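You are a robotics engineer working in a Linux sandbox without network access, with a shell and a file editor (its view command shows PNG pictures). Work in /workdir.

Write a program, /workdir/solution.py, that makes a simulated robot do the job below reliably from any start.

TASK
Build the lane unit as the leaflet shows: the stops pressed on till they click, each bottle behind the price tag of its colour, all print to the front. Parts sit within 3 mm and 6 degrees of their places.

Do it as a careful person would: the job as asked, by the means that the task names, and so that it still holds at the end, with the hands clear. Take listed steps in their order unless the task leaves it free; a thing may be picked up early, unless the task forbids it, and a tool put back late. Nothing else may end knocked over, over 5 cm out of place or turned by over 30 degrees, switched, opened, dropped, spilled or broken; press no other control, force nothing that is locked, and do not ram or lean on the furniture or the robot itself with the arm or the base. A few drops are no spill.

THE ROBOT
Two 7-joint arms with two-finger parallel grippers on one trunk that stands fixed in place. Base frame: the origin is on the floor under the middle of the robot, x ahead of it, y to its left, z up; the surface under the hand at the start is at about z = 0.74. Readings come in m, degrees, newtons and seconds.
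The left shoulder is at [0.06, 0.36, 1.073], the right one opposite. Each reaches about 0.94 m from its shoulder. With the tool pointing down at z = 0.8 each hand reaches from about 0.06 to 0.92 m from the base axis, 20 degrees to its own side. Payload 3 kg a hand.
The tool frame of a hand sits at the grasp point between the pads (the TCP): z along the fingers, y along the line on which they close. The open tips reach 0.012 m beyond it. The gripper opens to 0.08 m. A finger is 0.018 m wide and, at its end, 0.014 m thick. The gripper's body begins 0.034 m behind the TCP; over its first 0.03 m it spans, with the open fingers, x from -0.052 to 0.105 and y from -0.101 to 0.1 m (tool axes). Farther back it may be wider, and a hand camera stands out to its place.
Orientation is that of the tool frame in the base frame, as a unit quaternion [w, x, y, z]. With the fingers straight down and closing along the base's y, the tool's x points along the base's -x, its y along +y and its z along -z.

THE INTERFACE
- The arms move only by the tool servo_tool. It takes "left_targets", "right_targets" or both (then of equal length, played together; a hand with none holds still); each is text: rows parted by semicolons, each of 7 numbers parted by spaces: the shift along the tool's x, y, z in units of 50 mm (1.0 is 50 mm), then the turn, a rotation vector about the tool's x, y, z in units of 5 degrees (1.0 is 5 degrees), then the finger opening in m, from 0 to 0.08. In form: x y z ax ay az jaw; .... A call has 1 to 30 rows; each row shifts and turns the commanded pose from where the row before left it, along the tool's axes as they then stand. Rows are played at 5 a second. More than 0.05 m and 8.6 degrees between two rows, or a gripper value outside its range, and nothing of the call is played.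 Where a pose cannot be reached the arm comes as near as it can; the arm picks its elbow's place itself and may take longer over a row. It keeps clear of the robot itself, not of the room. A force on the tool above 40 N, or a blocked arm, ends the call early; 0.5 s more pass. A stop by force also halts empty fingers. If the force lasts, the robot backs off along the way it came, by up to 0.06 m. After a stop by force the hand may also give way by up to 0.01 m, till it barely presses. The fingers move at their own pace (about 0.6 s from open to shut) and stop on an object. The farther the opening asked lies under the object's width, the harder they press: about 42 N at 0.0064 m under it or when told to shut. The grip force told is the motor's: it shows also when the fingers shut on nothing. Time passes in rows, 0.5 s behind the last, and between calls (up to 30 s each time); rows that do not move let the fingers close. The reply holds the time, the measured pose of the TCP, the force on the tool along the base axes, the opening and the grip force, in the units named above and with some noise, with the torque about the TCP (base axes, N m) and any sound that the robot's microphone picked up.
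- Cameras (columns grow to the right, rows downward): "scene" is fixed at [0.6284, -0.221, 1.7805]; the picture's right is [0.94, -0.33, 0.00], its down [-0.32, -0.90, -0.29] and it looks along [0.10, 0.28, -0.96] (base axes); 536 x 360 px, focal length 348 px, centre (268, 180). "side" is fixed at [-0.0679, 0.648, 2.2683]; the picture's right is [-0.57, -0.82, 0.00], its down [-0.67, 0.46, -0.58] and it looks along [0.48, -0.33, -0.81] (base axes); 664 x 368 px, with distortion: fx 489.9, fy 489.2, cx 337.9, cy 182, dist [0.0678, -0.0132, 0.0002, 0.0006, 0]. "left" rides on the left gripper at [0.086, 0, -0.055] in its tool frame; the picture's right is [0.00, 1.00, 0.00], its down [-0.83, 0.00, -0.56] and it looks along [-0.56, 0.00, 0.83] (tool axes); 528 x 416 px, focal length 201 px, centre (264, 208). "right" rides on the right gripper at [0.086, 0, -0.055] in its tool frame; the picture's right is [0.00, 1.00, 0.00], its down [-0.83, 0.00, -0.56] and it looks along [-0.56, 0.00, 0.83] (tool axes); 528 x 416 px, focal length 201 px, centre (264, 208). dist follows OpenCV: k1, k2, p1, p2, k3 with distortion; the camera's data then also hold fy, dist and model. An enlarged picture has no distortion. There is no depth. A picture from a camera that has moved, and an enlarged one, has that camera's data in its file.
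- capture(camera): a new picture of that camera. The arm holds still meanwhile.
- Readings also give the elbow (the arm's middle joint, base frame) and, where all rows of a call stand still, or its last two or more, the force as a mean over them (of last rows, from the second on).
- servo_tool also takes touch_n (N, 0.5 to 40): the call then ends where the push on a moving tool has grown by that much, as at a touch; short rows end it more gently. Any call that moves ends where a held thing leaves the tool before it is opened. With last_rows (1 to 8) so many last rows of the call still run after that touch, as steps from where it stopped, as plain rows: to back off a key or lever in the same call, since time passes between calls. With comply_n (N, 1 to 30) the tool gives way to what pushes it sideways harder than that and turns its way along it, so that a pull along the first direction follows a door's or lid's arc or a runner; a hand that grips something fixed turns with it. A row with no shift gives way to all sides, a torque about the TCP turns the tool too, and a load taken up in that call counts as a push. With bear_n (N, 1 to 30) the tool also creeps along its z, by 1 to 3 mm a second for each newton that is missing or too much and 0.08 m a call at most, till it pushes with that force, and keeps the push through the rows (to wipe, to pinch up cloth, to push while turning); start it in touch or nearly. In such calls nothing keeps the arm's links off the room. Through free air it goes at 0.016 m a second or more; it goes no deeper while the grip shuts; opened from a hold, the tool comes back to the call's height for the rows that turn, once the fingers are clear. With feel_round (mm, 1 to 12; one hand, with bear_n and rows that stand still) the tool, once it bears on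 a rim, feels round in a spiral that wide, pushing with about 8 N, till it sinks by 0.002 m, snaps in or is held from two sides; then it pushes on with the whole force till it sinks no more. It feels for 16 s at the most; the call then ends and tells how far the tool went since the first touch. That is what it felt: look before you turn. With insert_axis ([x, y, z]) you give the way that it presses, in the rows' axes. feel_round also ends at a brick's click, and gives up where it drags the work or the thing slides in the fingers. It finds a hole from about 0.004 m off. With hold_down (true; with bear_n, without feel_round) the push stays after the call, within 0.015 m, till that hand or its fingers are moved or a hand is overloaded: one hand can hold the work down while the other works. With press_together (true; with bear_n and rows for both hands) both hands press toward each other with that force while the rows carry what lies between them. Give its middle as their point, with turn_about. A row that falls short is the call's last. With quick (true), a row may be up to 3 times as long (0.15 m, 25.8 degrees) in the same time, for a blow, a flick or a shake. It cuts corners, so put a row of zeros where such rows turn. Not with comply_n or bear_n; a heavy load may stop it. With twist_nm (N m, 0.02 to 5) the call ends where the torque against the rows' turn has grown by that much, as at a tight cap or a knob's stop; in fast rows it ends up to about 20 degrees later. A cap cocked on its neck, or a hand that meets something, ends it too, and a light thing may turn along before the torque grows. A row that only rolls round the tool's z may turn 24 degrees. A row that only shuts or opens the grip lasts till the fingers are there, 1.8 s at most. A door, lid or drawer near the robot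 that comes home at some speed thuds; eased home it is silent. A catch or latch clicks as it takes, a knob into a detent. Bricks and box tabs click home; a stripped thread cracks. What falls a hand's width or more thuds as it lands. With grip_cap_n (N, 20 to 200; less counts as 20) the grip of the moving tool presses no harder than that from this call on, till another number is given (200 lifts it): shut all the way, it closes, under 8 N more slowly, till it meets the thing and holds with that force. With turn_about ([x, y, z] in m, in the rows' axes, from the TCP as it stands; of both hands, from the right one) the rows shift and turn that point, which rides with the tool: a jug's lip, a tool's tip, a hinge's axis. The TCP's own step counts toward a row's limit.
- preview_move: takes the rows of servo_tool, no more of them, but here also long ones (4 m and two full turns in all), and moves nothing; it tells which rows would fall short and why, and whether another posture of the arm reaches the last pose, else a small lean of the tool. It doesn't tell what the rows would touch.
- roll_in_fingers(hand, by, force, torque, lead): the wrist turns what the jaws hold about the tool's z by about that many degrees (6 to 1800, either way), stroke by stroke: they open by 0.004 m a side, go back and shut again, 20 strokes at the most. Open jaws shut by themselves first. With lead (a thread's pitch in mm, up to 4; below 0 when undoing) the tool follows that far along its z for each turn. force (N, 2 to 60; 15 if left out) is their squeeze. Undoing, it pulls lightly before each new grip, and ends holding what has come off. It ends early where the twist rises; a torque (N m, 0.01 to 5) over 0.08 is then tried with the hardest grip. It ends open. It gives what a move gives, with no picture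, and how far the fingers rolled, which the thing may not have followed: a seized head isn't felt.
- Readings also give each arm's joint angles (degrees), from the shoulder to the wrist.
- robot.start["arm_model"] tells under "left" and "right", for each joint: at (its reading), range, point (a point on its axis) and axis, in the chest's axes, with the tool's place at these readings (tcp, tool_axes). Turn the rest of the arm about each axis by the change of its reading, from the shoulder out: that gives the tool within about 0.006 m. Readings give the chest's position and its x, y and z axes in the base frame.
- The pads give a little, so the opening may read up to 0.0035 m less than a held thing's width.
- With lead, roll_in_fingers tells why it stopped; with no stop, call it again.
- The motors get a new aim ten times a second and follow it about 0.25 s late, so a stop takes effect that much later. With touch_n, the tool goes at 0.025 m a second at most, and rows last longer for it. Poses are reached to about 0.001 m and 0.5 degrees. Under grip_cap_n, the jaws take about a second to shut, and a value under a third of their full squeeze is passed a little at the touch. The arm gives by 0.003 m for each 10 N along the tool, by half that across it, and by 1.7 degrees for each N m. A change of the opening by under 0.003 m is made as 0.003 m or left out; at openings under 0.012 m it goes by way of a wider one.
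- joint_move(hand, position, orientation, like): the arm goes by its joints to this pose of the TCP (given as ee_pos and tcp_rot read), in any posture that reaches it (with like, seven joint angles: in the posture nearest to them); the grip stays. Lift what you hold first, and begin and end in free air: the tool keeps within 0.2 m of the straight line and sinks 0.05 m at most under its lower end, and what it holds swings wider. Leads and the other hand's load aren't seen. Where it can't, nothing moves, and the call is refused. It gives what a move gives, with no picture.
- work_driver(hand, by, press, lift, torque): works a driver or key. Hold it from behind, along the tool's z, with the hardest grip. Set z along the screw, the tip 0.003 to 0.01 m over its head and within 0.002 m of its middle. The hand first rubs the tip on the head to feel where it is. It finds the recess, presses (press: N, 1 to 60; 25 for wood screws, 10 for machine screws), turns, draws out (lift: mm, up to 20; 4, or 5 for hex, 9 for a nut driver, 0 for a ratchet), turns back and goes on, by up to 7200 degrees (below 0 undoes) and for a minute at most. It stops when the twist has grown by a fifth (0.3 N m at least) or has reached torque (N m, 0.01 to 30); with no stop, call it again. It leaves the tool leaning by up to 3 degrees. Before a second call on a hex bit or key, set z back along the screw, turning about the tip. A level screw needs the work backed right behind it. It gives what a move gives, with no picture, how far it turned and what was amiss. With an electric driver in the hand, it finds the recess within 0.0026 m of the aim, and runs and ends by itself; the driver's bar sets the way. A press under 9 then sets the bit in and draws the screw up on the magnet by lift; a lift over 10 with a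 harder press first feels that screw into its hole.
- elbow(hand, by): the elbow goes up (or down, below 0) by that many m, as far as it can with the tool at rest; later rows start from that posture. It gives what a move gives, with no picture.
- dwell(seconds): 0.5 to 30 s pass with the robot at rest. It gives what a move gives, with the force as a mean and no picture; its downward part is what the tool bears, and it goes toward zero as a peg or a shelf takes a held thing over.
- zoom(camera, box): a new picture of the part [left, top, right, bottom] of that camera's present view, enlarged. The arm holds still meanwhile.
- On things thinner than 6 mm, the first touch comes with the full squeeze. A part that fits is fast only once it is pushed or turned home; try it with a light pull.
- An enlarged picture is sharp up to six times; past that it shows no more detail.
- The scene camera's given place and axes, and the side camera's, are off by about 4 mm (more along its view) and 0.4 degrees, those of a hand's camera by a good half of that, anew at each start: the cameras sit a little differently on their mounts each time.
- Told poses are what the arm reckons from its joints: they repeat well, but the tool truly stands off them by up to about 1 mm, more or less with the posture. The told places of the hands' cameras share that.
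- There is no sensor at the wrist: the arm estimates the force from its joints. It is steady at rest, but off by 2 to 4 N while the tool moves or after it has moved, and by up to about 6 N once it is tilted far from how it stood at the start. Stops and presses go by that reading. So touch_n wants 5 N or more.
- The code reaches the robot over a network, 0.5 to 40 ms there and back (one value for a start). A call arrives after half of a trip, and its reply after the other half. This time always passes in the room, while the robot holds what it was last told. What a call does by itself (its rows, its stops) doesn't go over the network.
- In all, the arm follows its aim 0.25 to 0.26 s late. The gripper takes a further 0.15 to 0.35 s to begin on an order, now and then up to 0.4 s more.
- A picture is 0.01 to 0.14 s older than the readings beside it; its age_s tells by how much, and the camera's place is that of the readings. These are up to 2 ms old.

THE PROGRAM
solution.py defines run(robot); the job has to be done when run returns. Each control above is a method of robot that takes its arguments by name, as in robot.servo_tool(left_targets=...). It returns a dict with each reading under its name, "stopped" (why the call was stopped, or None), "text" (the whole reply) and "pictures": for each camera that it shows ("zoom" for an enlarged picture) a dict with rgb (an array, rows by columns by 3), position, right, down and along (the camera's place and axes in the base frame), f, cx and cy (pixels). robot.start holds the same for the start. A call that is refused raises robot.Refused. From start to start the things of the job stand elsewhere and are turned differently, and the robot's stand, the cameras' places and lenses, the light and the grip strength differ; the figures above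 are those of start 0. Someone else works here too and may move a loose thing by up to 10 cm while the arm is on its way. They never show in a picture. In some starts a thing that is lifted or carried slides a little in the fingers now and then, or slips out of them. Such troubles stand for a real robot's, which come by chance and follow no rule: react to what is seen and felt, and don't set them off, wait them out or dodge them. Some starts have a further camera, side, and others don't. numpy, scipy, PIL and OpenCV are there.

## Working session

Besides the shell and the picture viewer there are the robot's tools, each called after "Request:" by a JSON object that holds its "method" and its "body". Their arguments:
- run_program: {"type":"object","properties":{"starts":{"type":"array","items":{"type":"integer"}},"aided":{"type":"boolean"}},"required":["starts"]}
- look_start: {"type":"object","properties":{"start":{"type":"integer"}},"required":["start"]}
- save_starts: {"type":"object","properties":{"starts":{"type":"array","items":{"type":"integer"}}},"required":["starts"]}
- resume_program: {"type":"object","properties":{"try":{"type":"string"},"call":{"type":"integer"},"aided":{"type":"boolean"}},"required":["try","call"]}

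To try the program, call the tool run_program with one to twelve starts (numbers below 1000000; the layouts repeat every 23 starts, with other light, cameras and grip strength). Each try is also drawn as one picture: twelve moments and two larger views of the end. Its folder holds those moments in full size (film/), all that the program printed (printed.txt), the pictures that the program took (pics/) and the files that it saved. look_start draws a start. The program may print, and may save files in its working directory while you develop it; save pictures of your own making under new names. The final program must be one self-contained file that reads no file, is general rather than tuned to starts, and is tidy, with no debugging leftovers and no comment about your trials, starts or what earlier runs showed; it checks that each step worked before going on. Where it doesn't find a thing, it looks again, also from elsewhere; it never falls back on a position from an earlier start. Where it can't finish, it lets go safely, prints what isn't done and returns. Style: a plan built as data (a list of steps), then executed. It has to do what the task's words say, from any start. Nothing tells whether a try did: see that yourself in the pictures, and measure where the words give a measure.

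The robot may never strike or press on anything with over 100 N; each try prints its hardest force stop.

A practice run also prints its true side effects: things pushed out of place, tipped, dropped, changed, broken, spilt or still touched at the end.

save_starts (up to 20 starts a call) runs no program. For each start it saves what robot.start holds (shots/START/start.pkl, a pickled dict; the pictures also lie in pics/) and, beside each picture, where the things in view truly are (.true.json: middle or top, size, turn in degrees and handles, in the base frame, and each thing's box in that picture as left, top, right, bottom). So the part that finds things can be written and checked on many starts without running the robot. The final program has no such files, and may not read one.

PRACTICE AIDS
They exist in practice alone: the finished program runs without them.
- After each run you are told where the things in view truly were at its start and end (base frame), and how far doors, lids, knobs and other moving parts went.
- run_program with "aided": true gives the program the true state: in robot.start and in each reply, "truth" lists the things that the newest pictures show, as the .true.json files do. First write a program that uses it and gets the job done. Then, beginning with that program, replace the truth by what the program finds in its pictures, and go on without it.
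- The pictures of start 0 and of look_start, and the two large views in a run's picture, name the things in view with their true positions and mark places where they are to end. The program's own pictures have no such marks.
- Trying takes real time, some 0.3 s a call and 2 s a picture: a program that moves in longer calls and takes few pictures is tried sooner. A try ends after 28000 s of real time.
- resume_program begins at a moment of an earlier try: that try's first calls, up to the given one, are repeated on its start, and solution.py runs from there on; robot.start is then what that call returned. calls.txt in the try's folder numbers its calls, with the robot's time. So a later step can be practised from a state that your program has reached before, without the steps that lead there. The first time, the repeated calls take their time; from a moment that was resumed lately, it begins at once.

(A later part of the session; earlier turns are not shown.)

```bash
cd /workdir; cat dev/drops.py; cat dev/hooks.py; cat dev/sum; cat dev/lg
```

```text
# ---- practice only: let parts go at random moments of the carry
_RNG=[None]; _DROPPED=set(); _ARMED=[None]; _RATE=0.6
def _tk(s,r,c,thing,move):
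    if _RNG[0] is None: _RNG[0]=np.random.default_rng(int(abs(thing.pose[0,3])*1000))
    _ARMED[0]=None
    if thing not in _DROPPED and thing.kind is not BOARD and _RNG[0].random()<_RATE:
        _DROPPED.add(thing); _ARMED[0]=_RNG[0].choice([0,_RNG[0].random(),_RNG[0].random(),_RNG[0].random(),1])
_wrap(Cell,'take',_tk)
_fo=Arm.follow
def _follow(s,path,step=40.0):
    if s.load and _ARMED[0] is not None:
        rows=s.rows([s.pose,*path],step)[:26]; k=int(_ARMED[0]*len(rows)); _ARMED[0]=None
        rows=np.vstack([np.zeros((2,6)),rows,np.zeros((3,6))]); key=s.name+'_targets'
        a=s.targets(rows[:k+1])[key]; s.jaw=s.width+6; b=s.targets(rows[k+1:k+4])[key]
        t=s.load; s.load=None; s.call(s.robot.servo_tool,**{key:a+';'+b}); t.pose=s.pose@s.grip
        log('DROPPED',_nm(t),_p(t.pose)); t.lose(); raise Trouble('dropped on purpose')
    return _fo(s,path,step)
Arm.follow=_follow
_SKIP=Counter(); _un=undone
def undone(cell,plan): return [s for s in _un(cell,plan) if _SKIP[id(s.seat)]<5]
_in2=Cell.install
def _install2(cell,thing,seat):
    try: return _in2(cell,thing,seat)
    except Trouble:
        _SKIP[id(seat)]+=1
        if _SKIP[id(seat)]==5:
            log('TROUBLE GIVEN UP',_nm(thing),_p(thing.pose)); thing.was=None
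            with suppress(Trouble): cell.back_off(True)
        raise
Cell.install=_install2


# ================= dev hooks
import time as _time, traceback as _tb, pickle as _pk
_LOG=[None]; _T0=_time.time(); _N=[0]; _CELL=[None]
_NAMES={BASE:'base',STOP:'stop',DIVIDER:'divider',TAG:'tag',FENCE:'fence',BOARD:'board',BOTTLE:'bottle',LEAFLET:'leaflet'}
def log(*a):
    if _LOG[0] is None: _LOG[0]=open('log.txt','w')
    print(f'[{_N[0]}]',*a,file=_LOG[0],flush=True)
def _f(v,n=1): return '('+' '.join(f'{x:.{n}f}' for x in np.ravel(v))+')'
def _p(T): return 'None' if T is None else _f(T[:3,3])+_f(rotvec(T))
class _Robot:
    def __init__(s,r): s._r=r; s.start=r.start; s.Refused=r.Refused; s.truth={}
    def __getattr__(s,n):
        def f(**k):
            _N[0]+=1
            r=getattr(s._r,n)(**k)
            if 'truth' in r: s.truth=r['truth']
            if n=='servo_tool':
                h='left' if 'left_targets' in k else 'right'
                ex=[l for l in r['text'].split('\n') if l and not l.split(':')[0].endswith(('ee_pos','tcp_rot','force','torque','opening','angles','elbow','position','axes','time',"tool's z of"))]
                opt={a:b for a,b in k.items() if not a.endswith('targets') and a!='insert_axis'}
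                log('   ',h[0],f"t={r['time']}",k[h+'_targets'].count(';')+1,opt or '',_f(np.array(r[h+'_ee_pos'])*1000),'F',_f(r[h+'_ft_force']),'op',round(r[h+'_opening']*1000,1),'j',_f(r[h+'_joint angles'][:3],0),' | '.join(x.split('; the commanded')[0].replace('the force on the tool changed by as much as was asked','TOUCH') for x in ex))
            if n=='joint_move': log('joint_move',k['hand'],_f(r[k['hand']+'_joint angles'],0),r['stopped'])
            if n=='preview_move' and 'fall short' in r['text']: log('preview',r['text'][:170])
            return r
        return f
def _draw(p,things):
    im=np.clip(255*(p.rgb/255)**0.75,0,255).astype(np.uint8); im=cv2.resize(im,None,fx=1.5,fy=1.5,interpolation=cv2.INTER_CUBIC)
    for t in things:
        P,n,T,sp=outline(p,t,t.pose,[o for o in things if o is not t])
        for q,d,l in zip(P,T,sp):
            u=p.pixels(np.array([q-d*l*.2,q+d*l*.2]))*1.5-.5
            cv2.line(im,tuple((u[0]*16).astype(int)),tuple((u[1]*16).astype(int)),(255,0,255),1,cv2.LINE_AA,4)
    return im[::-1,::-1]
def _save(tag,pics):
    ims=[_draw(p,_CELL[0].scene.known()) for p in pics]
    cv2.imwrite(f'o{_N[0]:03d}_{tag}.jpg',np.ascontiguousarray(np.hstack(ims)[...,::-1]),[1,88])
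def _wrap(cls,name,after=None,before=None):
    o=getattr(cls,name)
    def f(self,*a,**k):
        c=before(self,*a,**k) if before else None
        r=o(self,*a,**k)
        if after: after(self,r,c,*a,**k)
        return r
    setattr(cls,name,f)
def _nm(t): return _NAMES[t.kind]+'/'+t.colour
def _scene(S):
    al=[S.base,S.leaflet]+S.parts
    return dict(things=[(t.pose,t.seat,t.sunk,t.faced,t.was) for t in al],top=S.top,racks={al.index(t):r.pose for t,r in S.racks.items()})
def _snap(S,pics):
    return _scene(S)|dict(pics=[dict(n=p.n,pose=p.pose,tool=p.tool,tone=p.table_tone,hands=p.hs) for p in pics])
def _dump(tag,S,pics,thing=None):
    d=_snap(S,pics); d['thing']=None if thing is None else ([S.base,S.leaflet]+S.parts).index(thing)
    _pk.dump(d,open(f's{_N[0]:03d}_{tag}.pkl','wb'))
def _lk(s,r,c,*a): r.n=_N[0]; r.hs=[(round(x.opening),x.pose) for x in (s,s.other)]
_wrap(Arm,'look',_lk)
_wrap(Arm,'calibrate',lambda s,r,c:log('calib',s.name,r,_p(inv(MOUNT)@s.mount)))
_wrap(Cell,'__init__',lambda s,r,c,*a:_CELL.__setitem__(0,s))
def _sup(S,t,pics):
    if t.pose is None: return 'LOST'
    m,l=support(pics,t,S.known(t)); a,b=edge_support(pics,t,S.known(t)); return f'sup {m/max(l,1):.2f} e {a/max(b,1):.2f} len {l/t.shape.extent:.1f}'
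def _tru(t):
    tr=_CELL[0].arms[0].robot.truth
    c=[x for x in (tr.get('things',[]) if isinstance(tr,dict) else tr) if _NAMES[t.kind] in x['name']]
    if not c or t.pose is None: return ''
    x=min(c,key=lambda x:np.linalg.norm(np.array(x['centre'])*1000-t.middle))
    return f"TRUTH d{_f(t.middle-np.array(x['centre'])*1000)} yaw {x.get('yaw')} tilt {x.get('tilt')}"
def _fi(s,r,c,t,p,h=()):
    log('find',_nm(t),_sup(s,t,p),_p(t.pose),'' if t.faced else 'UNFACED','' if t.pose is None or t.resting else 'ODD',f'{_time.time()-c:.0f}s',_tru(t) if t.was is not None else '')
    if t.was is not None and p: _save('find',p)
_wrap(Scene,"find",_fi,lambda s,t,p,h=():(_dump('find',s,p,t),_time.time())[1])
_wrap(Scene,'find_leaflet',lambda s,r,c,p:log('leaflet',_p(s.leaflet.pose)))
_wrap(Cell,'look_for',lambda s,r,c,t,p=():_save('survey',p) if len(t)>3 and p else None)
_wrap(Scene,'check',lambda s,r,c,t,p:(log('check',_nm(t),_sup(s,t,p),'moved',_p(None if t.pose is None else inv(c)@t.pose),_tru(t)),_save('check',p)),lambda s,t,p:(_dump('check',s,p,t),t.pose)[1])
_wrap(Scene,'register',lambda s,r,c,p:log('register',bool(r),_sup(s,s.base,p),_p(s.base.pose),[_f(f.change,2) for f in (r or [])[1:]][1:],_tru(s.base)),lambda s,p:_dump('reg',s,p,next((a.load for a in _CELL[0].arms if a.load),None)))
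_wrap(Scene,'in_hand',lambda s,r,c,t,p,f=():(log('in_hand',_nm(t),_sup(s,t,p),'slid',_p(inv(p[0].tool)@t.pose@inv(c)@p[0].tool),'on base',_p(inv(s.base.pose)@t.pose),'' if t.faced else 'UNFACED'),_save('hand',p)),lambda s,t,p,f=():(f or _dump('hand',s,p,t),t.pose)[1])
_wrap(Scene,'sits',lambda s,r,c,t,p:(log('sits',_nm(t),r,c,'->',_sup(s,t,p) if not r else '',_p(None if t.pose is None else inv(s.base.pose)@t.pose),_tru(t)),r or _save('sits',p)),lambda s,t,p:(_dump('sits'+str(s.parts.index(t)),s,p,t),s.known(),_sup(s,t,p))[2])
def _ds(m):
    if m is None: return 'NONE'
    g=m.grasp.pose; q=lambda S:'-' if S is None else f"lean{np.degrees(np.arccos(min(1,-S.tool(g)[2,2]))):.0f} r{m.arm.posture(S.tool(g))[1]:.0f} q{m.arm.posture(S.tool(g))[2]:.0f}"+(f' askew{S.askew}' if S.askew else '')
    return f"{m.arm.name} {m.price:.0f} {_f(g[:3,3],0)} w{m.grasp.width} {q(m.start)} -> {q(m.end)} "+('final' if m.final else f'PASS {_f(m.passed.pose[:3,3],0)} w{m.passed.width}' if m.passed else 'via' if m.grasp.width else 'DRAG '+_f((m.end.pose-m.start.pose)[:2,3],0))
_wrap(Planner,'route',lambda s,r,c,t,g:log('ROUTE',_nm(t),_ds(r),f'{_time.time()-c:.0f}s'),lambda *a:_time.time())
_wrap(Arm,'unwind',lambda s,r,c:log('UNWIND',s.name,c,_f(s.joints,0)),lambda s:_f(s.joints,0))
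def _fl(s,r,c,*a,**k):
    S=_CELL[0].scene
    if s.load and S.base.pose is not None: log('  felt',r,'part on base',_p(inv(S.base.pose)@s.load.pose),'from',c)
_wrap(Arm,'feel',_fl,lambda s,*a,**k:_p(inv(_CELL[0].scene.base.pose)@s.load.pose) if s.load and _CELL[0].scene.base.pose is not None else None)
_PLAN=[None]
def _state():
    c=_CELL[0]; S=c.scene; al=[S.base,S.leaflet]+S.parts; st=c.arms[0].robot.start
    st={k:st[k] for k in ('arm_model','chest position')}|dict(pictures={a.name:{k:(v if k!='rgb' else np.shape(v)) for k,v in st['pictures'][a.name].items()} for a in c.arms})
    return _scene(S)|dict(start=st,n=_N[0],
      arms=[dict(mount=a.mount,told_mount=a.told_mount,table_tone=a.table_tone,jaw=a.jaw,grip=a.grip,width=a.width,load=a.load and al.index(a.load)) for a in c.arms])
def _restore(c,plan,d):
    S=c.scene; al=[S.base,S.leaflet]+S.parts; S.top=d['top']
    S.racks={al[k]:Thing(al[k].kind.holder,'table',T) for k,T in d['racks'].items()}
    for t,v in zip(al,d['things']):
        t.pose,t.seat,t.sunk,t.faced,t.was=v
        if t.seat is not None: t.seat=next(s.seat for s in plan if np.allclose(s.seat,t.seat))
    for a,v in zip(c.arms,d['arms']):
        a.__dict__.update(v); a.load=a.load and al[a.load]
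    _N[0]=d['n']
_mp=make_plan
def make_plan():
    _PLAN[0]=_mp(); return _PLAN[0]
_do=Cell.install
def _install(cell,thing,seat):
    _pk.dump(_state(),open(f'state{_N[0]:03d}.pkl','wb'))
    log('=====',next(s.name for s in _PLAN[0] if s.seat is seat),f'{_time.time()-_T0:.0f}s')
    try: return _do(cell,thing,seat)
    except Trouble as e:
        log('TROUBLE',e); raise
Cell.install=_install
_STATE=None
_sv=Cell.survey
def _survey(s):
    if _STATE is None: return _sv(s)
    _restore(s,_PLAN[0],_STATE)
Cell.survey=_survey
_run=run
def run(robot):
    r=_Robot(robot)
    if _STATE:
        r.start=dict(r.start)|_STATE['start']
        for v in r.start['pictures'].values(): v['rgb']=np.zeros(v['rgb'],np.uint8)
    try: _run(r)
    except Exception:
        log(_tb.format_exc()); print(_tb.format_exc()[-700:])
    log('END',f'{_time.time()-_T0:.0f}s')
#!/bin/bash
# sum PREFIX: troubles and endings of the runs
for d in /workdir/runs/$1*; do
  echo "## $(basename $d) $(tail -1 $d/log.txt) $(grep -o 't=[0-9]*' $d/log.txt | tail -1) :: $(tail -1 $d/printed.txt | cut -c1-150)"
  awk '/=====/{s=$3" "$4" "$5} /TROUBLE|Traceback|Error/{print "   ",s,"|",$0} /feel_round/{n++} END{if(n)print "    feel_round x" n}' $d/log.txt | cut -c1-150
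done
#!/bin/bash
# lg RUN [from to]: log without plain moves, or the full log between two calls
d=$(ls -d /workdir/runs/$1* | head -1)
if [ -z "$2" ]; then grep -v '^\[[0-9]*\]     [lr] t=' $d/log.txt | cut -c1-${W:-190}
else awk -v a=$2 -v b=$3 '{n=substr($1,2)+0} n>=a && n<=b' $d/log.txt | sed 's/stopped in row \([0-9]*\) ([a-z]* hand): the force on the tool changed.*as fa[^|]*/TOUCH\1/' | cut -c1-${W:-260}; fi
```

Request:
{"method": "run_program", "body": {"starts": [12,21,22,26,27,29], "aided": true}}

```text
start 12: the program ran to its end; ended at 1137 s after 803 calls; force stops 0; side effects: lu divider1 on the floor; lu tag yellow is still touched; picture: runs/023_start12/film.png
truly, at the start (base frame, m): lane divider middle [0.665, 0.337, 0.77], turned -90.0 degrees; lane divider middle [0.665, 0.292, 0.77], turned -90.0 degrees; lane divider middle [0.665, 0.247, 0.77], turned -90.0 degrees; lane divider middle [0.665, 0.202, 0.77], turned -90.0 degrees; front fence middle [0.802, 0.28, 0.764], turned -90.0 degrees; back board middle [0.868, 0.28, 0.821], turned -90.0 degrees; price tag middle [0.745, -0.36, 0.763], turned -90.0 degrees; small shampoo bottle middle [0.843, -0.3, 0.791], turned -97.0 degrees; price tag middle [0.745, -0.21, 0.763], turned -90.0 degrees; small conditioner bottle middle [0.93, -0.38, 0.791], turned -120.0 degrees; price tag middle [0.745, -0.285, 0.763], turned -90.0 degrees; small conditioner bottle middle [0.859, -0.187, 0.791], turned 82.0 degrees; lane stop middle [0.667, -0.178, 0.77], turned -57.0 degrees; lane stop middle [0.65, -0.251, 0.77], turned -84.0 degrees; lane stop middle [0.64, -0.345, 0.755], turned -146.0 degrees; lane unit base middle [0.765, 0.0, 0.755], turned -90.0 degrees
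truly, at the end (base frame, m): lane divider middle [0.777, 0.027, 0.778], turned -90.0 degrees; lane divider middle [0.382, 0.091, 0.002], turned -93.0 degrees; lane divider middle [0.778, 0.081, 0.778], turned -90.0 degrees; lane divider middle [0.778, -0.085, 0.778], turned -90.0 degrees; front fence middle [0.802, 0.28, 0.764], turned -90.0 degrees; back board middle [0.868, 0.28, 0.821], turned -90.0 degrees; price tag middle [0.698, 0.056, 0.771], turned -91.0 degrees; small shampoo bottle middle [0.843, -0.3, 0.791], turned -97.0 degrees; price tag middle [0.627, 0.045, 0.932], turned 167.0 degrees; small conditioner bottle middle [0.93, -0.38, 0.791], turned -120.0 degrees; price tag middle [0.697, -0.057, 0.771], turned -90.0 degrees; small conditioner bottle middle [0.859, -0.187, 0.791], turned 82.0 degrees; lane stop middle [0.774, 0.055, 0.784], turned -91.0 degrees; lane stop middle [0.773, -0.001, 0.784], turned -90.0 degrees; lane stop middle [0.773, -0.057, 0.784], turned -90.0 degrees; lane unit base middle [0.765, -0.001, 0.755], turned -90.0 degrees
right stop: dropped on purpose
right stop: dropped on purpose
left divider: dropped on purpose
middle right divider: the part slipped out of the fingers
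right divider: dropped on purpose
middle right divider: dropped on purpose
right divider: the left hand has no clear way
middle right divider: the left hand has no clear way
middle right divider: no grasp suits the part
middle right divider: no grasp suits the part
orange tag: dropped on purpose
yellow tag: dropped on purpose
yellow tag: no grasp suits the part
yellow tag: no grasp suits the part
yellow tag: no grasp suits the part
yellow tag: no grasp suits the part
solution.py", line 2093, in run
    try: _run(r)
         ~~~~^^^
  File "solution.py", line 1962, in run
    action()
    ~~~~~~^^
  File "solution.py", line 1960, in <lambda>
    for action in (lambda: (cell.survey(), execute(cell, plan)), lambda: cell.back_off(put_down=True), cell.withdraw):
                                           ~~~~~~~^^^^^^^^^^^^
  File "solution.py", line 1943, in execute
    step, part = next_up(cell, steps, failures)
                 ~~~~~~~^^^^^^^^^^^^^^^^^^^^^^^
  File "solution.py", line 1933, in next_up
    return min(options, key=lambda option: option[0])[1:]
           ~~~^^^^^^^^^^^^^^^^^^^^^^^^^^^^^^^^^^^^^^^
ValueError: min() iterable argument is empty

start 21: the program ran to its end; ended at 2904 s after 1938 calls; force stops 0; side effects: none; picture: runs/023_start21/film.png
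truly, at the start (base frame, m): lane divider middle [0.665, 0.388, 0.77], turned -90.0 degrees; lane divider middle [0.665, 0.343, 0.77], turned -90.0 degrees; lane divider middle [0.665, 0.297, 0.77], turned -90.0 degrees; lane divider middle [0.665, 0.252, 0.77], turned -90.0 degrees; front fence middle [0.802, 0.33, 0.764], turned -90.0 degrees; back board middle [0.868, 0.33, 0.821], turned -90.0 degrees; price tag middle [0.745, -0.31, 0.763], turned -90.0 degrees; small shampoo bottle middle [0.844, -0.248, 0.791], turned -79.0 degrees; price tag middle [0.745, -0.16, 0.763], turned -90.0 degrees; small conditioner bottle middle [0.906, -0.261, 0.791], turned 161.0 degrees; price tag middle [0.745, -0.235, 0.763], turned -90.0 degrees; small conditioner bottle middle [0.824, -0.145, 0.791], turned 70.0 degrees; lane stop middle [0.658, -0.171, 0.77], turned -61.0 degrees; lane stop middle [0.675, -0.242, 0.77], turned -133.0 degrees; lane stop middle [0.606, -0.236, 0.77], turned -50.0 degrees; lane unit base middle [0.765, 0.05, 0.755], turned -90.0 degrees
truly, at the end (base frame, m): lane divider middle [0.778, -0.034, 0.778], turned -89.0 degrees; lane divider middle [0.777, 0.022, 0.778], turned -89.0 degrees; lane divider middle [0.777, 0.078, 0.778], turned -90.0 degrees; lane divider middle [0.776, 0.134, 0.778], turned -89.0 degrees; front fence middle [0.723, 0.05, 0.772], turned -89.0 degrees; back board middle [0.688, 0.565, 0.742], turned -123.0 degrees; price tag middle [0.696, 0.105, 0.771], turned -89.0 degrees; small shampoo bottle middle [0.741, 0.105, 0.805], turned -89.0 degrees; price tag middle [0.697, 0.049, 0.771], turned -90.0 degrees; small conditioner bottle middle [0.743, 0.049, 0.805], turned -89.0 degrees; price tag middle [0.698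, -0.007, 0.771], turned -89.0 degrees; small conditioner bottle middle [0.744, -0.006, 0.805], turned -92.0 degrees; lane stop middle [0.772, 0.106, 0.784], turned -89.0 degrees; lane stop middle [0.772, 0.05, 0.784], turned -90.0 degrees; lane stop middle [0.773, -0.006, 0.784], turned -89.0 degrees
middle stop: dropped on purpose
middle stop: dropped on purpose
left divider: dropped on purpose
middle left divider: the part does not sit in its place
right divider: dropped on purpose
left divider: dropped on purpose
orange tag: dropped on purpose
yellow tag: dropped on purpose
front fence: dropped on purpose
orange bottle: dropped on purpose
back board: the part slipped out of the fingers
back board: the part cannot be brought to its place
back board: the part cannot be brought to its place
back board: the part cannot be brought to its place
back board: the part cannot be brought to its place
The lane unit is built.

start 22: the program ran to its end; ended at 2315 s after 1555 calls; force stops 0; side effects: none; picture: runs/023_start22/film.png
truly, at the start (base frame, m): lane divider middle [0.665, 0.387, 0.77], turned -90.0 degrees; lane divider middle [0.665, 0.342, 0.77], turned -90.0 degrees; lane divider middle [0.665, 0.297, 0.77], turned -90.0 degrees; lane divider middle [0.665, 0.252, 0.77], turned -90.0 degrees; front fence middle [0.802, 0.33, 0.764], turned -90.0 degrees; back board middle [0.868, 0.33, 0.821], turned -90.0 degrees; price tag middle [0.745, -0.31, 0.763], turned -90.0 degrees; small shampoo bottle middle [0.81, -0.232, 0.791], turned -32.0 degrees; price tag middle [0.745, -0.16, 0.763], turned -90.0 degrees; small conditioner bottle middle [0.817, -0.312, 0.791], turned -86.0 degrees; price tag middle [0.745, -0.235, 0.763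], turned -90.0 degrees; small conditioner bottle middle [0.797, -0.125, 0.791], turned -52.0 degrees; lane stop middle [0.636, -0.126, 0.77], turned -80.0 degrees; lane stop middle [0.624, -0.208, 0.77], turned -119.0 degrees; lane stop middle [0.677, -0.27, 0.77], turned -73.0 degrees; lane unit base middle [0.765, 0.05, 0.755], turned -90.0 degrees
truly, at the end (base frame, m): lane divider middle [0.778, -0.034, 0.778], turned -90.0 degrees; lane divider middle [0.778, 0.078, 0.778], turned -90.0 degrees; lane divider middle [0.778, 0.134, 0.778], turned -90.0 degrees; lane divider middle [0.778, 0.021, 0.778], turned -90.0 degrees; front fence middle [0.725, 0.05, 0.772], turned -90.0 degrees; back board middle [0.832, 0.05, 0.829], turned -90.0 degrees; price tag middle [0.698, 0.106, 0.771], turned -90.0 degrees; small shampoo bottle middle [0.745, 0.104, 0.805], turned -90.0 degrees; price tag middle [0.698, 0.05, 0.771], turned -90.0 degrees; small conditioner bottle middle [0.745, 0.049, 0.805], turned -91.0 degrees; price tag middle [0.698, -0.006, 0.771], turned -90.0 degrees; small conditioner bottle middle [0.743, -0.005, 0.805], turned -92.0 degrees; lane stop middle [0.774, 0.05, 0.785], turned -89.0 degrees; lane stop middle [0.774, -0.006, 0.784], turned -90.0 degrees; lane stop middle [0.774, 0.106, 0.784], turned -90.0 degrees
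right stop: dropped on purpose
middle stop: dropped on purpose
middle stop: the part is nowhere to be seen
middle stop: the part is nowhere to be seen
middle stop: the part is nowhere to be seen
middle stop: the part is nowhere to be seen
left divider: dropped on purpose
middle right divider: dropped on purpose
orange tag: dropped on purpose
yellow tag: dropped on purpose
front fence: dropped on purpose
orange bottle: dropped on purpose
green bottle: dropped on purpose
front fence: no grasp suits the part
front fence: no grasp suits the part
front fence: no grasp suits the part
front fence: no grasp suits the part
The lane unit is built.

start 26: the program ran to its end; ended at 3736 s after 2418 calls; force stops 1, the hardest at 40 N; side effects: lu fence is still touched; picture: runs/023_start26/film.png
truly, at the start (base frame, m): lane divider middle [0.665, 0.437, 0.77], turned -90.0 degrees; lane divider middle [0.665, 0.392, 0.77], turned -90.0 degrees; lane divider middle [0.665, 0.347, 0.77], turned -90.0 degrees; lane divider middle [0.665, 0.302, 0.77], turned -90.0 degrees; front fence middle [0.802, 0.38, 0.764], turned -90.0 degrees; back board middle [0.868, 0.38, 0.821], turned -90.0 degrees; price tag middle [0.745, -0.26, 0.763], turned -90.0 degrees; small shampoo bottle middle [0.871, -0.19, 0.791], turned -72.0 degrees; price tag middle [0.745, -0.11, 0.763], turned -90.0 degrees; small conditioner bottle middle [0.843, -0.301, 0.791], turned -110.0 degrees; price tag middle [0.745, -0.185, 0.763], turned -90.0 degrees; small conditioner bottle middle [0.824, -0.082, 0.791], turned 0.0 degrees; lane stop middle [0.644, -0.012, 0.77], turned -81.0 degrees; lane stop middle [0.577, -0.103, 0.77], turned -99.0 degrees; lane stop middle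 [0.621, -0.296, 0.77], turned -86.0 degrees; lane unit base middle [0.765, 0.1, 0.755], turned -90.0 degrees
truly, at the end (base frame, m): lane divider middle [0.775, 0.015, 0.778], turned -90.0 degrees; lane divider middle [0.775, 0.071, 0.778], turned -90.0 degrees; lane divider middle [0.776, 0.127, 0.778], turned -90.0 degrees; lane divider middle [0.776, 0.183, 0.778], turned -90.0 degrees; front fence middle [0.719, 0.102, 0.872], turned -89.0 degrees; back board middle [0.868, 0.38, 0.821], turned -90.0 degrees; price tag middle [0.695, 0.156, 0.771], turned -90.0 degrees; small shampoo bottle middle [0.871, -0.19, 0.791], turned -72.0 degrees; price tag middle [0.695, 0.1, 0.771], turned -90.0 degrees; small conditioner bottle middle [0.843, -0.301, 0.791], turned -110.0 degrees; price tag middle [0.695, 0.044, 0.771], turned -90.0 degrees; small conditioner bottle middle [0.824, -0.082, 0.791], turned 0.0 degrees; lane stop middle [0.737, 0.157, 0.778], turned -109.0 degrees; lane stop middle [0.62, 0.16, 0.77], turned -110.0 degrees; lane stop middle [0.77, 0.043, 0.784], turned -91.0 degrees; lane unit base middle [0.762, 0.099, 0.755], turned -90.0 degrees
left stop: dropped on purpose
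middle stop: the part is nowhere to be seen
right stop: dropped on purpose
right stop: the part is nowhere to be seen
left stop: dropped on purpose
middle stop: the part is nowhere to be seen
left stop: the part does not go into its place
left stop: the part does not go into its place
middle stop: the part is nowhere to be seen
middle stop: no grasp suits the part
left stop: the part does not go into its place
middle stop: the part is nowhere to be seen
left divider: dropped on purpose
right divider: dropped on purpose
yellow tag: dropped on purpose
green tag: dropped on purpose
front fence: dropped on purpose
front fence: the part cannot be brought to its place
front fence: the part does not go into its place
front fence: no grasp suits the part
front fence: no grasp suits the part
solution.py", line 2093, in run
    try: _run(r)
         ~~~~^^^
  File "solution.py", line 1962, in run
    action()
    ~~~~~~^^
  File "solution.py", line 1960, in <lambda>
    for action in (lambda: (cell.survey(), execute(cell, plan)), lambda: cell.back_off(put_down=True), cell.withdraw):
                                           ~~~~~~~^^^^^^^^^^^^
  File "solution.py", line 1943, in execute
    step, part = next_up(cell, steps, failures)
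                 ~~~~~~~^^^^^^^^^^^^^^^^^^^^^^^
  File "solution.py", line 1933, in next_up
    return min(options, key=lambda option: option[0])[1:]
           ~~~^^^^^^^^^^^^^^^^^^^^^^^^^^^^^^^^^^^^^^^
ValueError: min() iterable argument is empty

start 27: the program ran to its end; ended at 1152 s after 1173 calls; force stops 0; side effects: none; picture: runs/023_start27/film.png
truly, at the start (base frame, m): lane divider middle [0.665, 0.337, 0.77], turned -90.0 degrees; lane divider middle [0.665, 0.292, 0.77], turned -90.0 degrees; lane divider middle [0.665, 0.247, 0.77], turned -90.0 degrees; lane divider middle [0.665, 0.202, 0.77], turned -90.0 degrees; front fence middle [0.802, 0.28, 0.764], turned -90.0 degrees; back board middle [0.868, 0.28, 0.821], turned -90.0 degrees; price tag middle [0.745, -0.36, 0.763], turned -90.0 degrees; small shampoo bottle middle [0.95, -0.259, 0.791], turned -66.0 degrees; price tag middle [0.745, -0.21, 0.763], turned -90.0 degrees; small conditioner bottle middle [0.812, -0.379, 0.791], turned -74.0 degrees; price tag middle [0.745, -0.285, 0.763], turned -90.0 degrees; small conditioner bottle middle [0.808, -0.16, 0.791], turned -46.0 degrees; lane stop middle [0.633, -0.2, 0.77], turned -101.0 degrees; lane stop middle [0.634, -0.289, 0.755], turned -125.0 degrees; lane stop middle [0.655, -0.388, 0.77], turned -38.0 degrees; lane unit base middle [0.765, 0.0, 0.755], turned -90.0 degrees
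truly, at the end (base frame, m): lane divider middle [0.778, 0.028, 0.778], turned -90.0 degrees; lane divider middle [0.778, -0.028, 0.778], turned -90.0 degrees; lane divider middle [0.778, -0.084, 0.778], turned -90.0 degrees; lane divider middle [0.778, 0.084, 0.778], turned -90.0 degrees; front fence middle [0.802, 0.28, 0.764], turned -90.0 degrees; back board middle [0.832, 0.0, 0.829], turned -90.0 degrees; price tag middle [0.698, 0.053, 0.779], turned -90.0 degrees; small shampoo bottle middle [0.746, 0.055, 0.805], turned -90.0 degrees; price tag middle [0.742, -0.21, 0.763], turned -90.0 degrees; small conditioner bottle middle [0.745, 0.0, 0.805], turned -91.0 degrees; price tag middle [0.698, -0.056, 0.771], turned -90.0 degrees; small conditioner bottle middle [0.743, -0.055, 0.805], turned -89.0 degrees; lane stop middle [0.774, -0.056, 0.784], turned -91.0 degrees; lane stop middle [0.774, 0.056, 0.784], turned -89.0 degrees; lane stop middle [0.774, 0.0, 0.784], turned -90.0 degrees
left stop: dropped on purpose
left divider: dropped on purpose
orange tag: dropped on purpose
green tag: dropped on purpose
green tag: the right hand has no clear way
green tag: the right hand has no clear way
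green tag: the right hand has no clear way
green tag: the part slipped out of the fingers
yellow tag: the right hand has no clear way
yellow tag: the right hand has no clear way
yellow tag: the right hand has no clear way
yellow tag: the right hand has no clear way
yellow tag: the right hand has no clear way
front fence: the right hand has no clear way
front fence: the right hand has no clear way
front fence: the right hand has no clear way
front fence: the right hand has no clear way
front fence: the right hand has no clear way
orange bottle: the right hand has no clear way
yellow bottle: the right hand has no clear way
green bottle: the right hand has no clear way
orange bottle: the right hand has no clear way
yellow bottle: the right hand has no clear way
orange bottle: dropped on purpose
The lane unit is built.

start 29: the program ran to its end; ended at 2076 s after 1760 calls; force stops 0; side effects: none; picture: runs/023_start29/film.png
truly, at the start (base frame, m): lane divider middle [0.665, 0.287, 0.77], turned -90.0 degrees; lane divider middle [0.665, 0.242, 0.77], turned -90.0 degrees; lane divider middle [0.665, 0.197, 0.77], turned -90.0 degrees; lane divider middle [0.665, 0.152, 0.77], turned -90.0 degrees; front fence middle [0.802, 0.23, 0.764], turned -90.0 degrees; back board middle [0.868, 0.23, 0.821], turned -90.0 degrees; price tag middle [0.745, -0.41, 0.763], turned -90.0 degrees; small shampoo bottle middle [0.955, -0.317, 0.791], turned -59.0 degrees; price tag middle [0.745, -0.26, 0.763], turned -90.0 degrees; small conditioner bottle middle [0.79, -0.467, 0.791], turned -123.0 degrees; price tag middle [0.745, -0.335, 0.763], turned -90.0 degrees; small conditioner bottle middle [0.946, -0.23, 0.791], turned -79.0 degrees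; lane stop middle [0.631, -0.189, 0.755], turned 160.0 degrees; lane stop middle [0.609, -0.29, 0.77], turned -64.0 degrees; lane stop middle [0.655, -0.399, 0.77], turned -60.0 degrees; lane unit base middle [0.765, -0.05, 0.755], turned -90.0 degrees
truly, at the end (base frame, m): lane divider middle [0.777, -0.024, 0.778], turned -90.0 degrees; lane divider middle [0.778, -0.08, 0.778], turned -90.0 degrees; lane divider middle [0.778, 0.032, 0.778], turned -90.0 degrees; lane divider middle [0.778, -0.136, 0.778], turned -90.0 degrees; front fence middle [0.723, -0.052, 0.772], turned -90.0 degrees; back board middle [0.868, 0.23, 0.821], turned -90.0 degrees; price tag middle [0.697, 0.004, 0.771], turned -90.0 degrees; small shampoo bottle middle [0.742, 0.004, 0.805], turned -91.0 degrees; price tag middle [0.698, -0.052, 0.771], turned -90.0 degrees; small conditioner bottle middle [0.743, -0.051, 0.805], turned -90.0 degrees; price tag middle [0.698, -0.108, 0.771], turned -90.0 degrees; small conditioner bottle middle [0.617, -0.281, 0.791], turned 6.0 degrees; lane stop middle [0.773, -0.108, 0.785], turned -90.0 degrees; lane stop middle [0.773, -0.052, 0.784], turned -90.0 degrees; lane stop middle [0.773, 0.004, 0.784], turned -90.0 degrees; lane unit base middle [0.764, -0.052, 0.755], turned -90.0 degrees
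right stop: dropped on purpose
right stop: dropped on purpose
right stop: the part is nowhere to be seen
right stop: the part is nowhere to be seen
right stop: the part is nowhere to be seen
left divider: dropped on purpose
middle right divider: dropped on purpose
orange tag: dropped on purpose
green tag: dropped on purpose
front fence: dropped on purpose
green bottle: dropped on purpose
orange bottle: dropped on purpose
orange bottle: the right hand has no clear way
orange bottle: the right hand has no clear way
orange bottle: the right hand has no clear way
orange bottle: the right hand has no clear way
back board: the right hand has no clear way
back board: the right hand has no clear way
back board: the right hand has no clear way
back board: the right hand has no clear way
back board: the right hand has no clear way
green tag: the right hand has no clear way
green tag: the right hand has no clear way
green tag: the right hand has no clear way
green tag: the right hand has no clear way
green bottle: the right hand has no clear way
yellow bottle: the right hand has no clear way
green bottle: the right hand has no clear way
yellow bottle: the right hand has no clear way
green bottle: the right hand has no clear way
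yellow bottle: the right hand has no clear way
green bottle: the right hand has no clear way
yellow bottle: the right hand has no clear way
yellow bottle: the right hand has no clear way
the right hand has no clear way
The lane unit is built.
```

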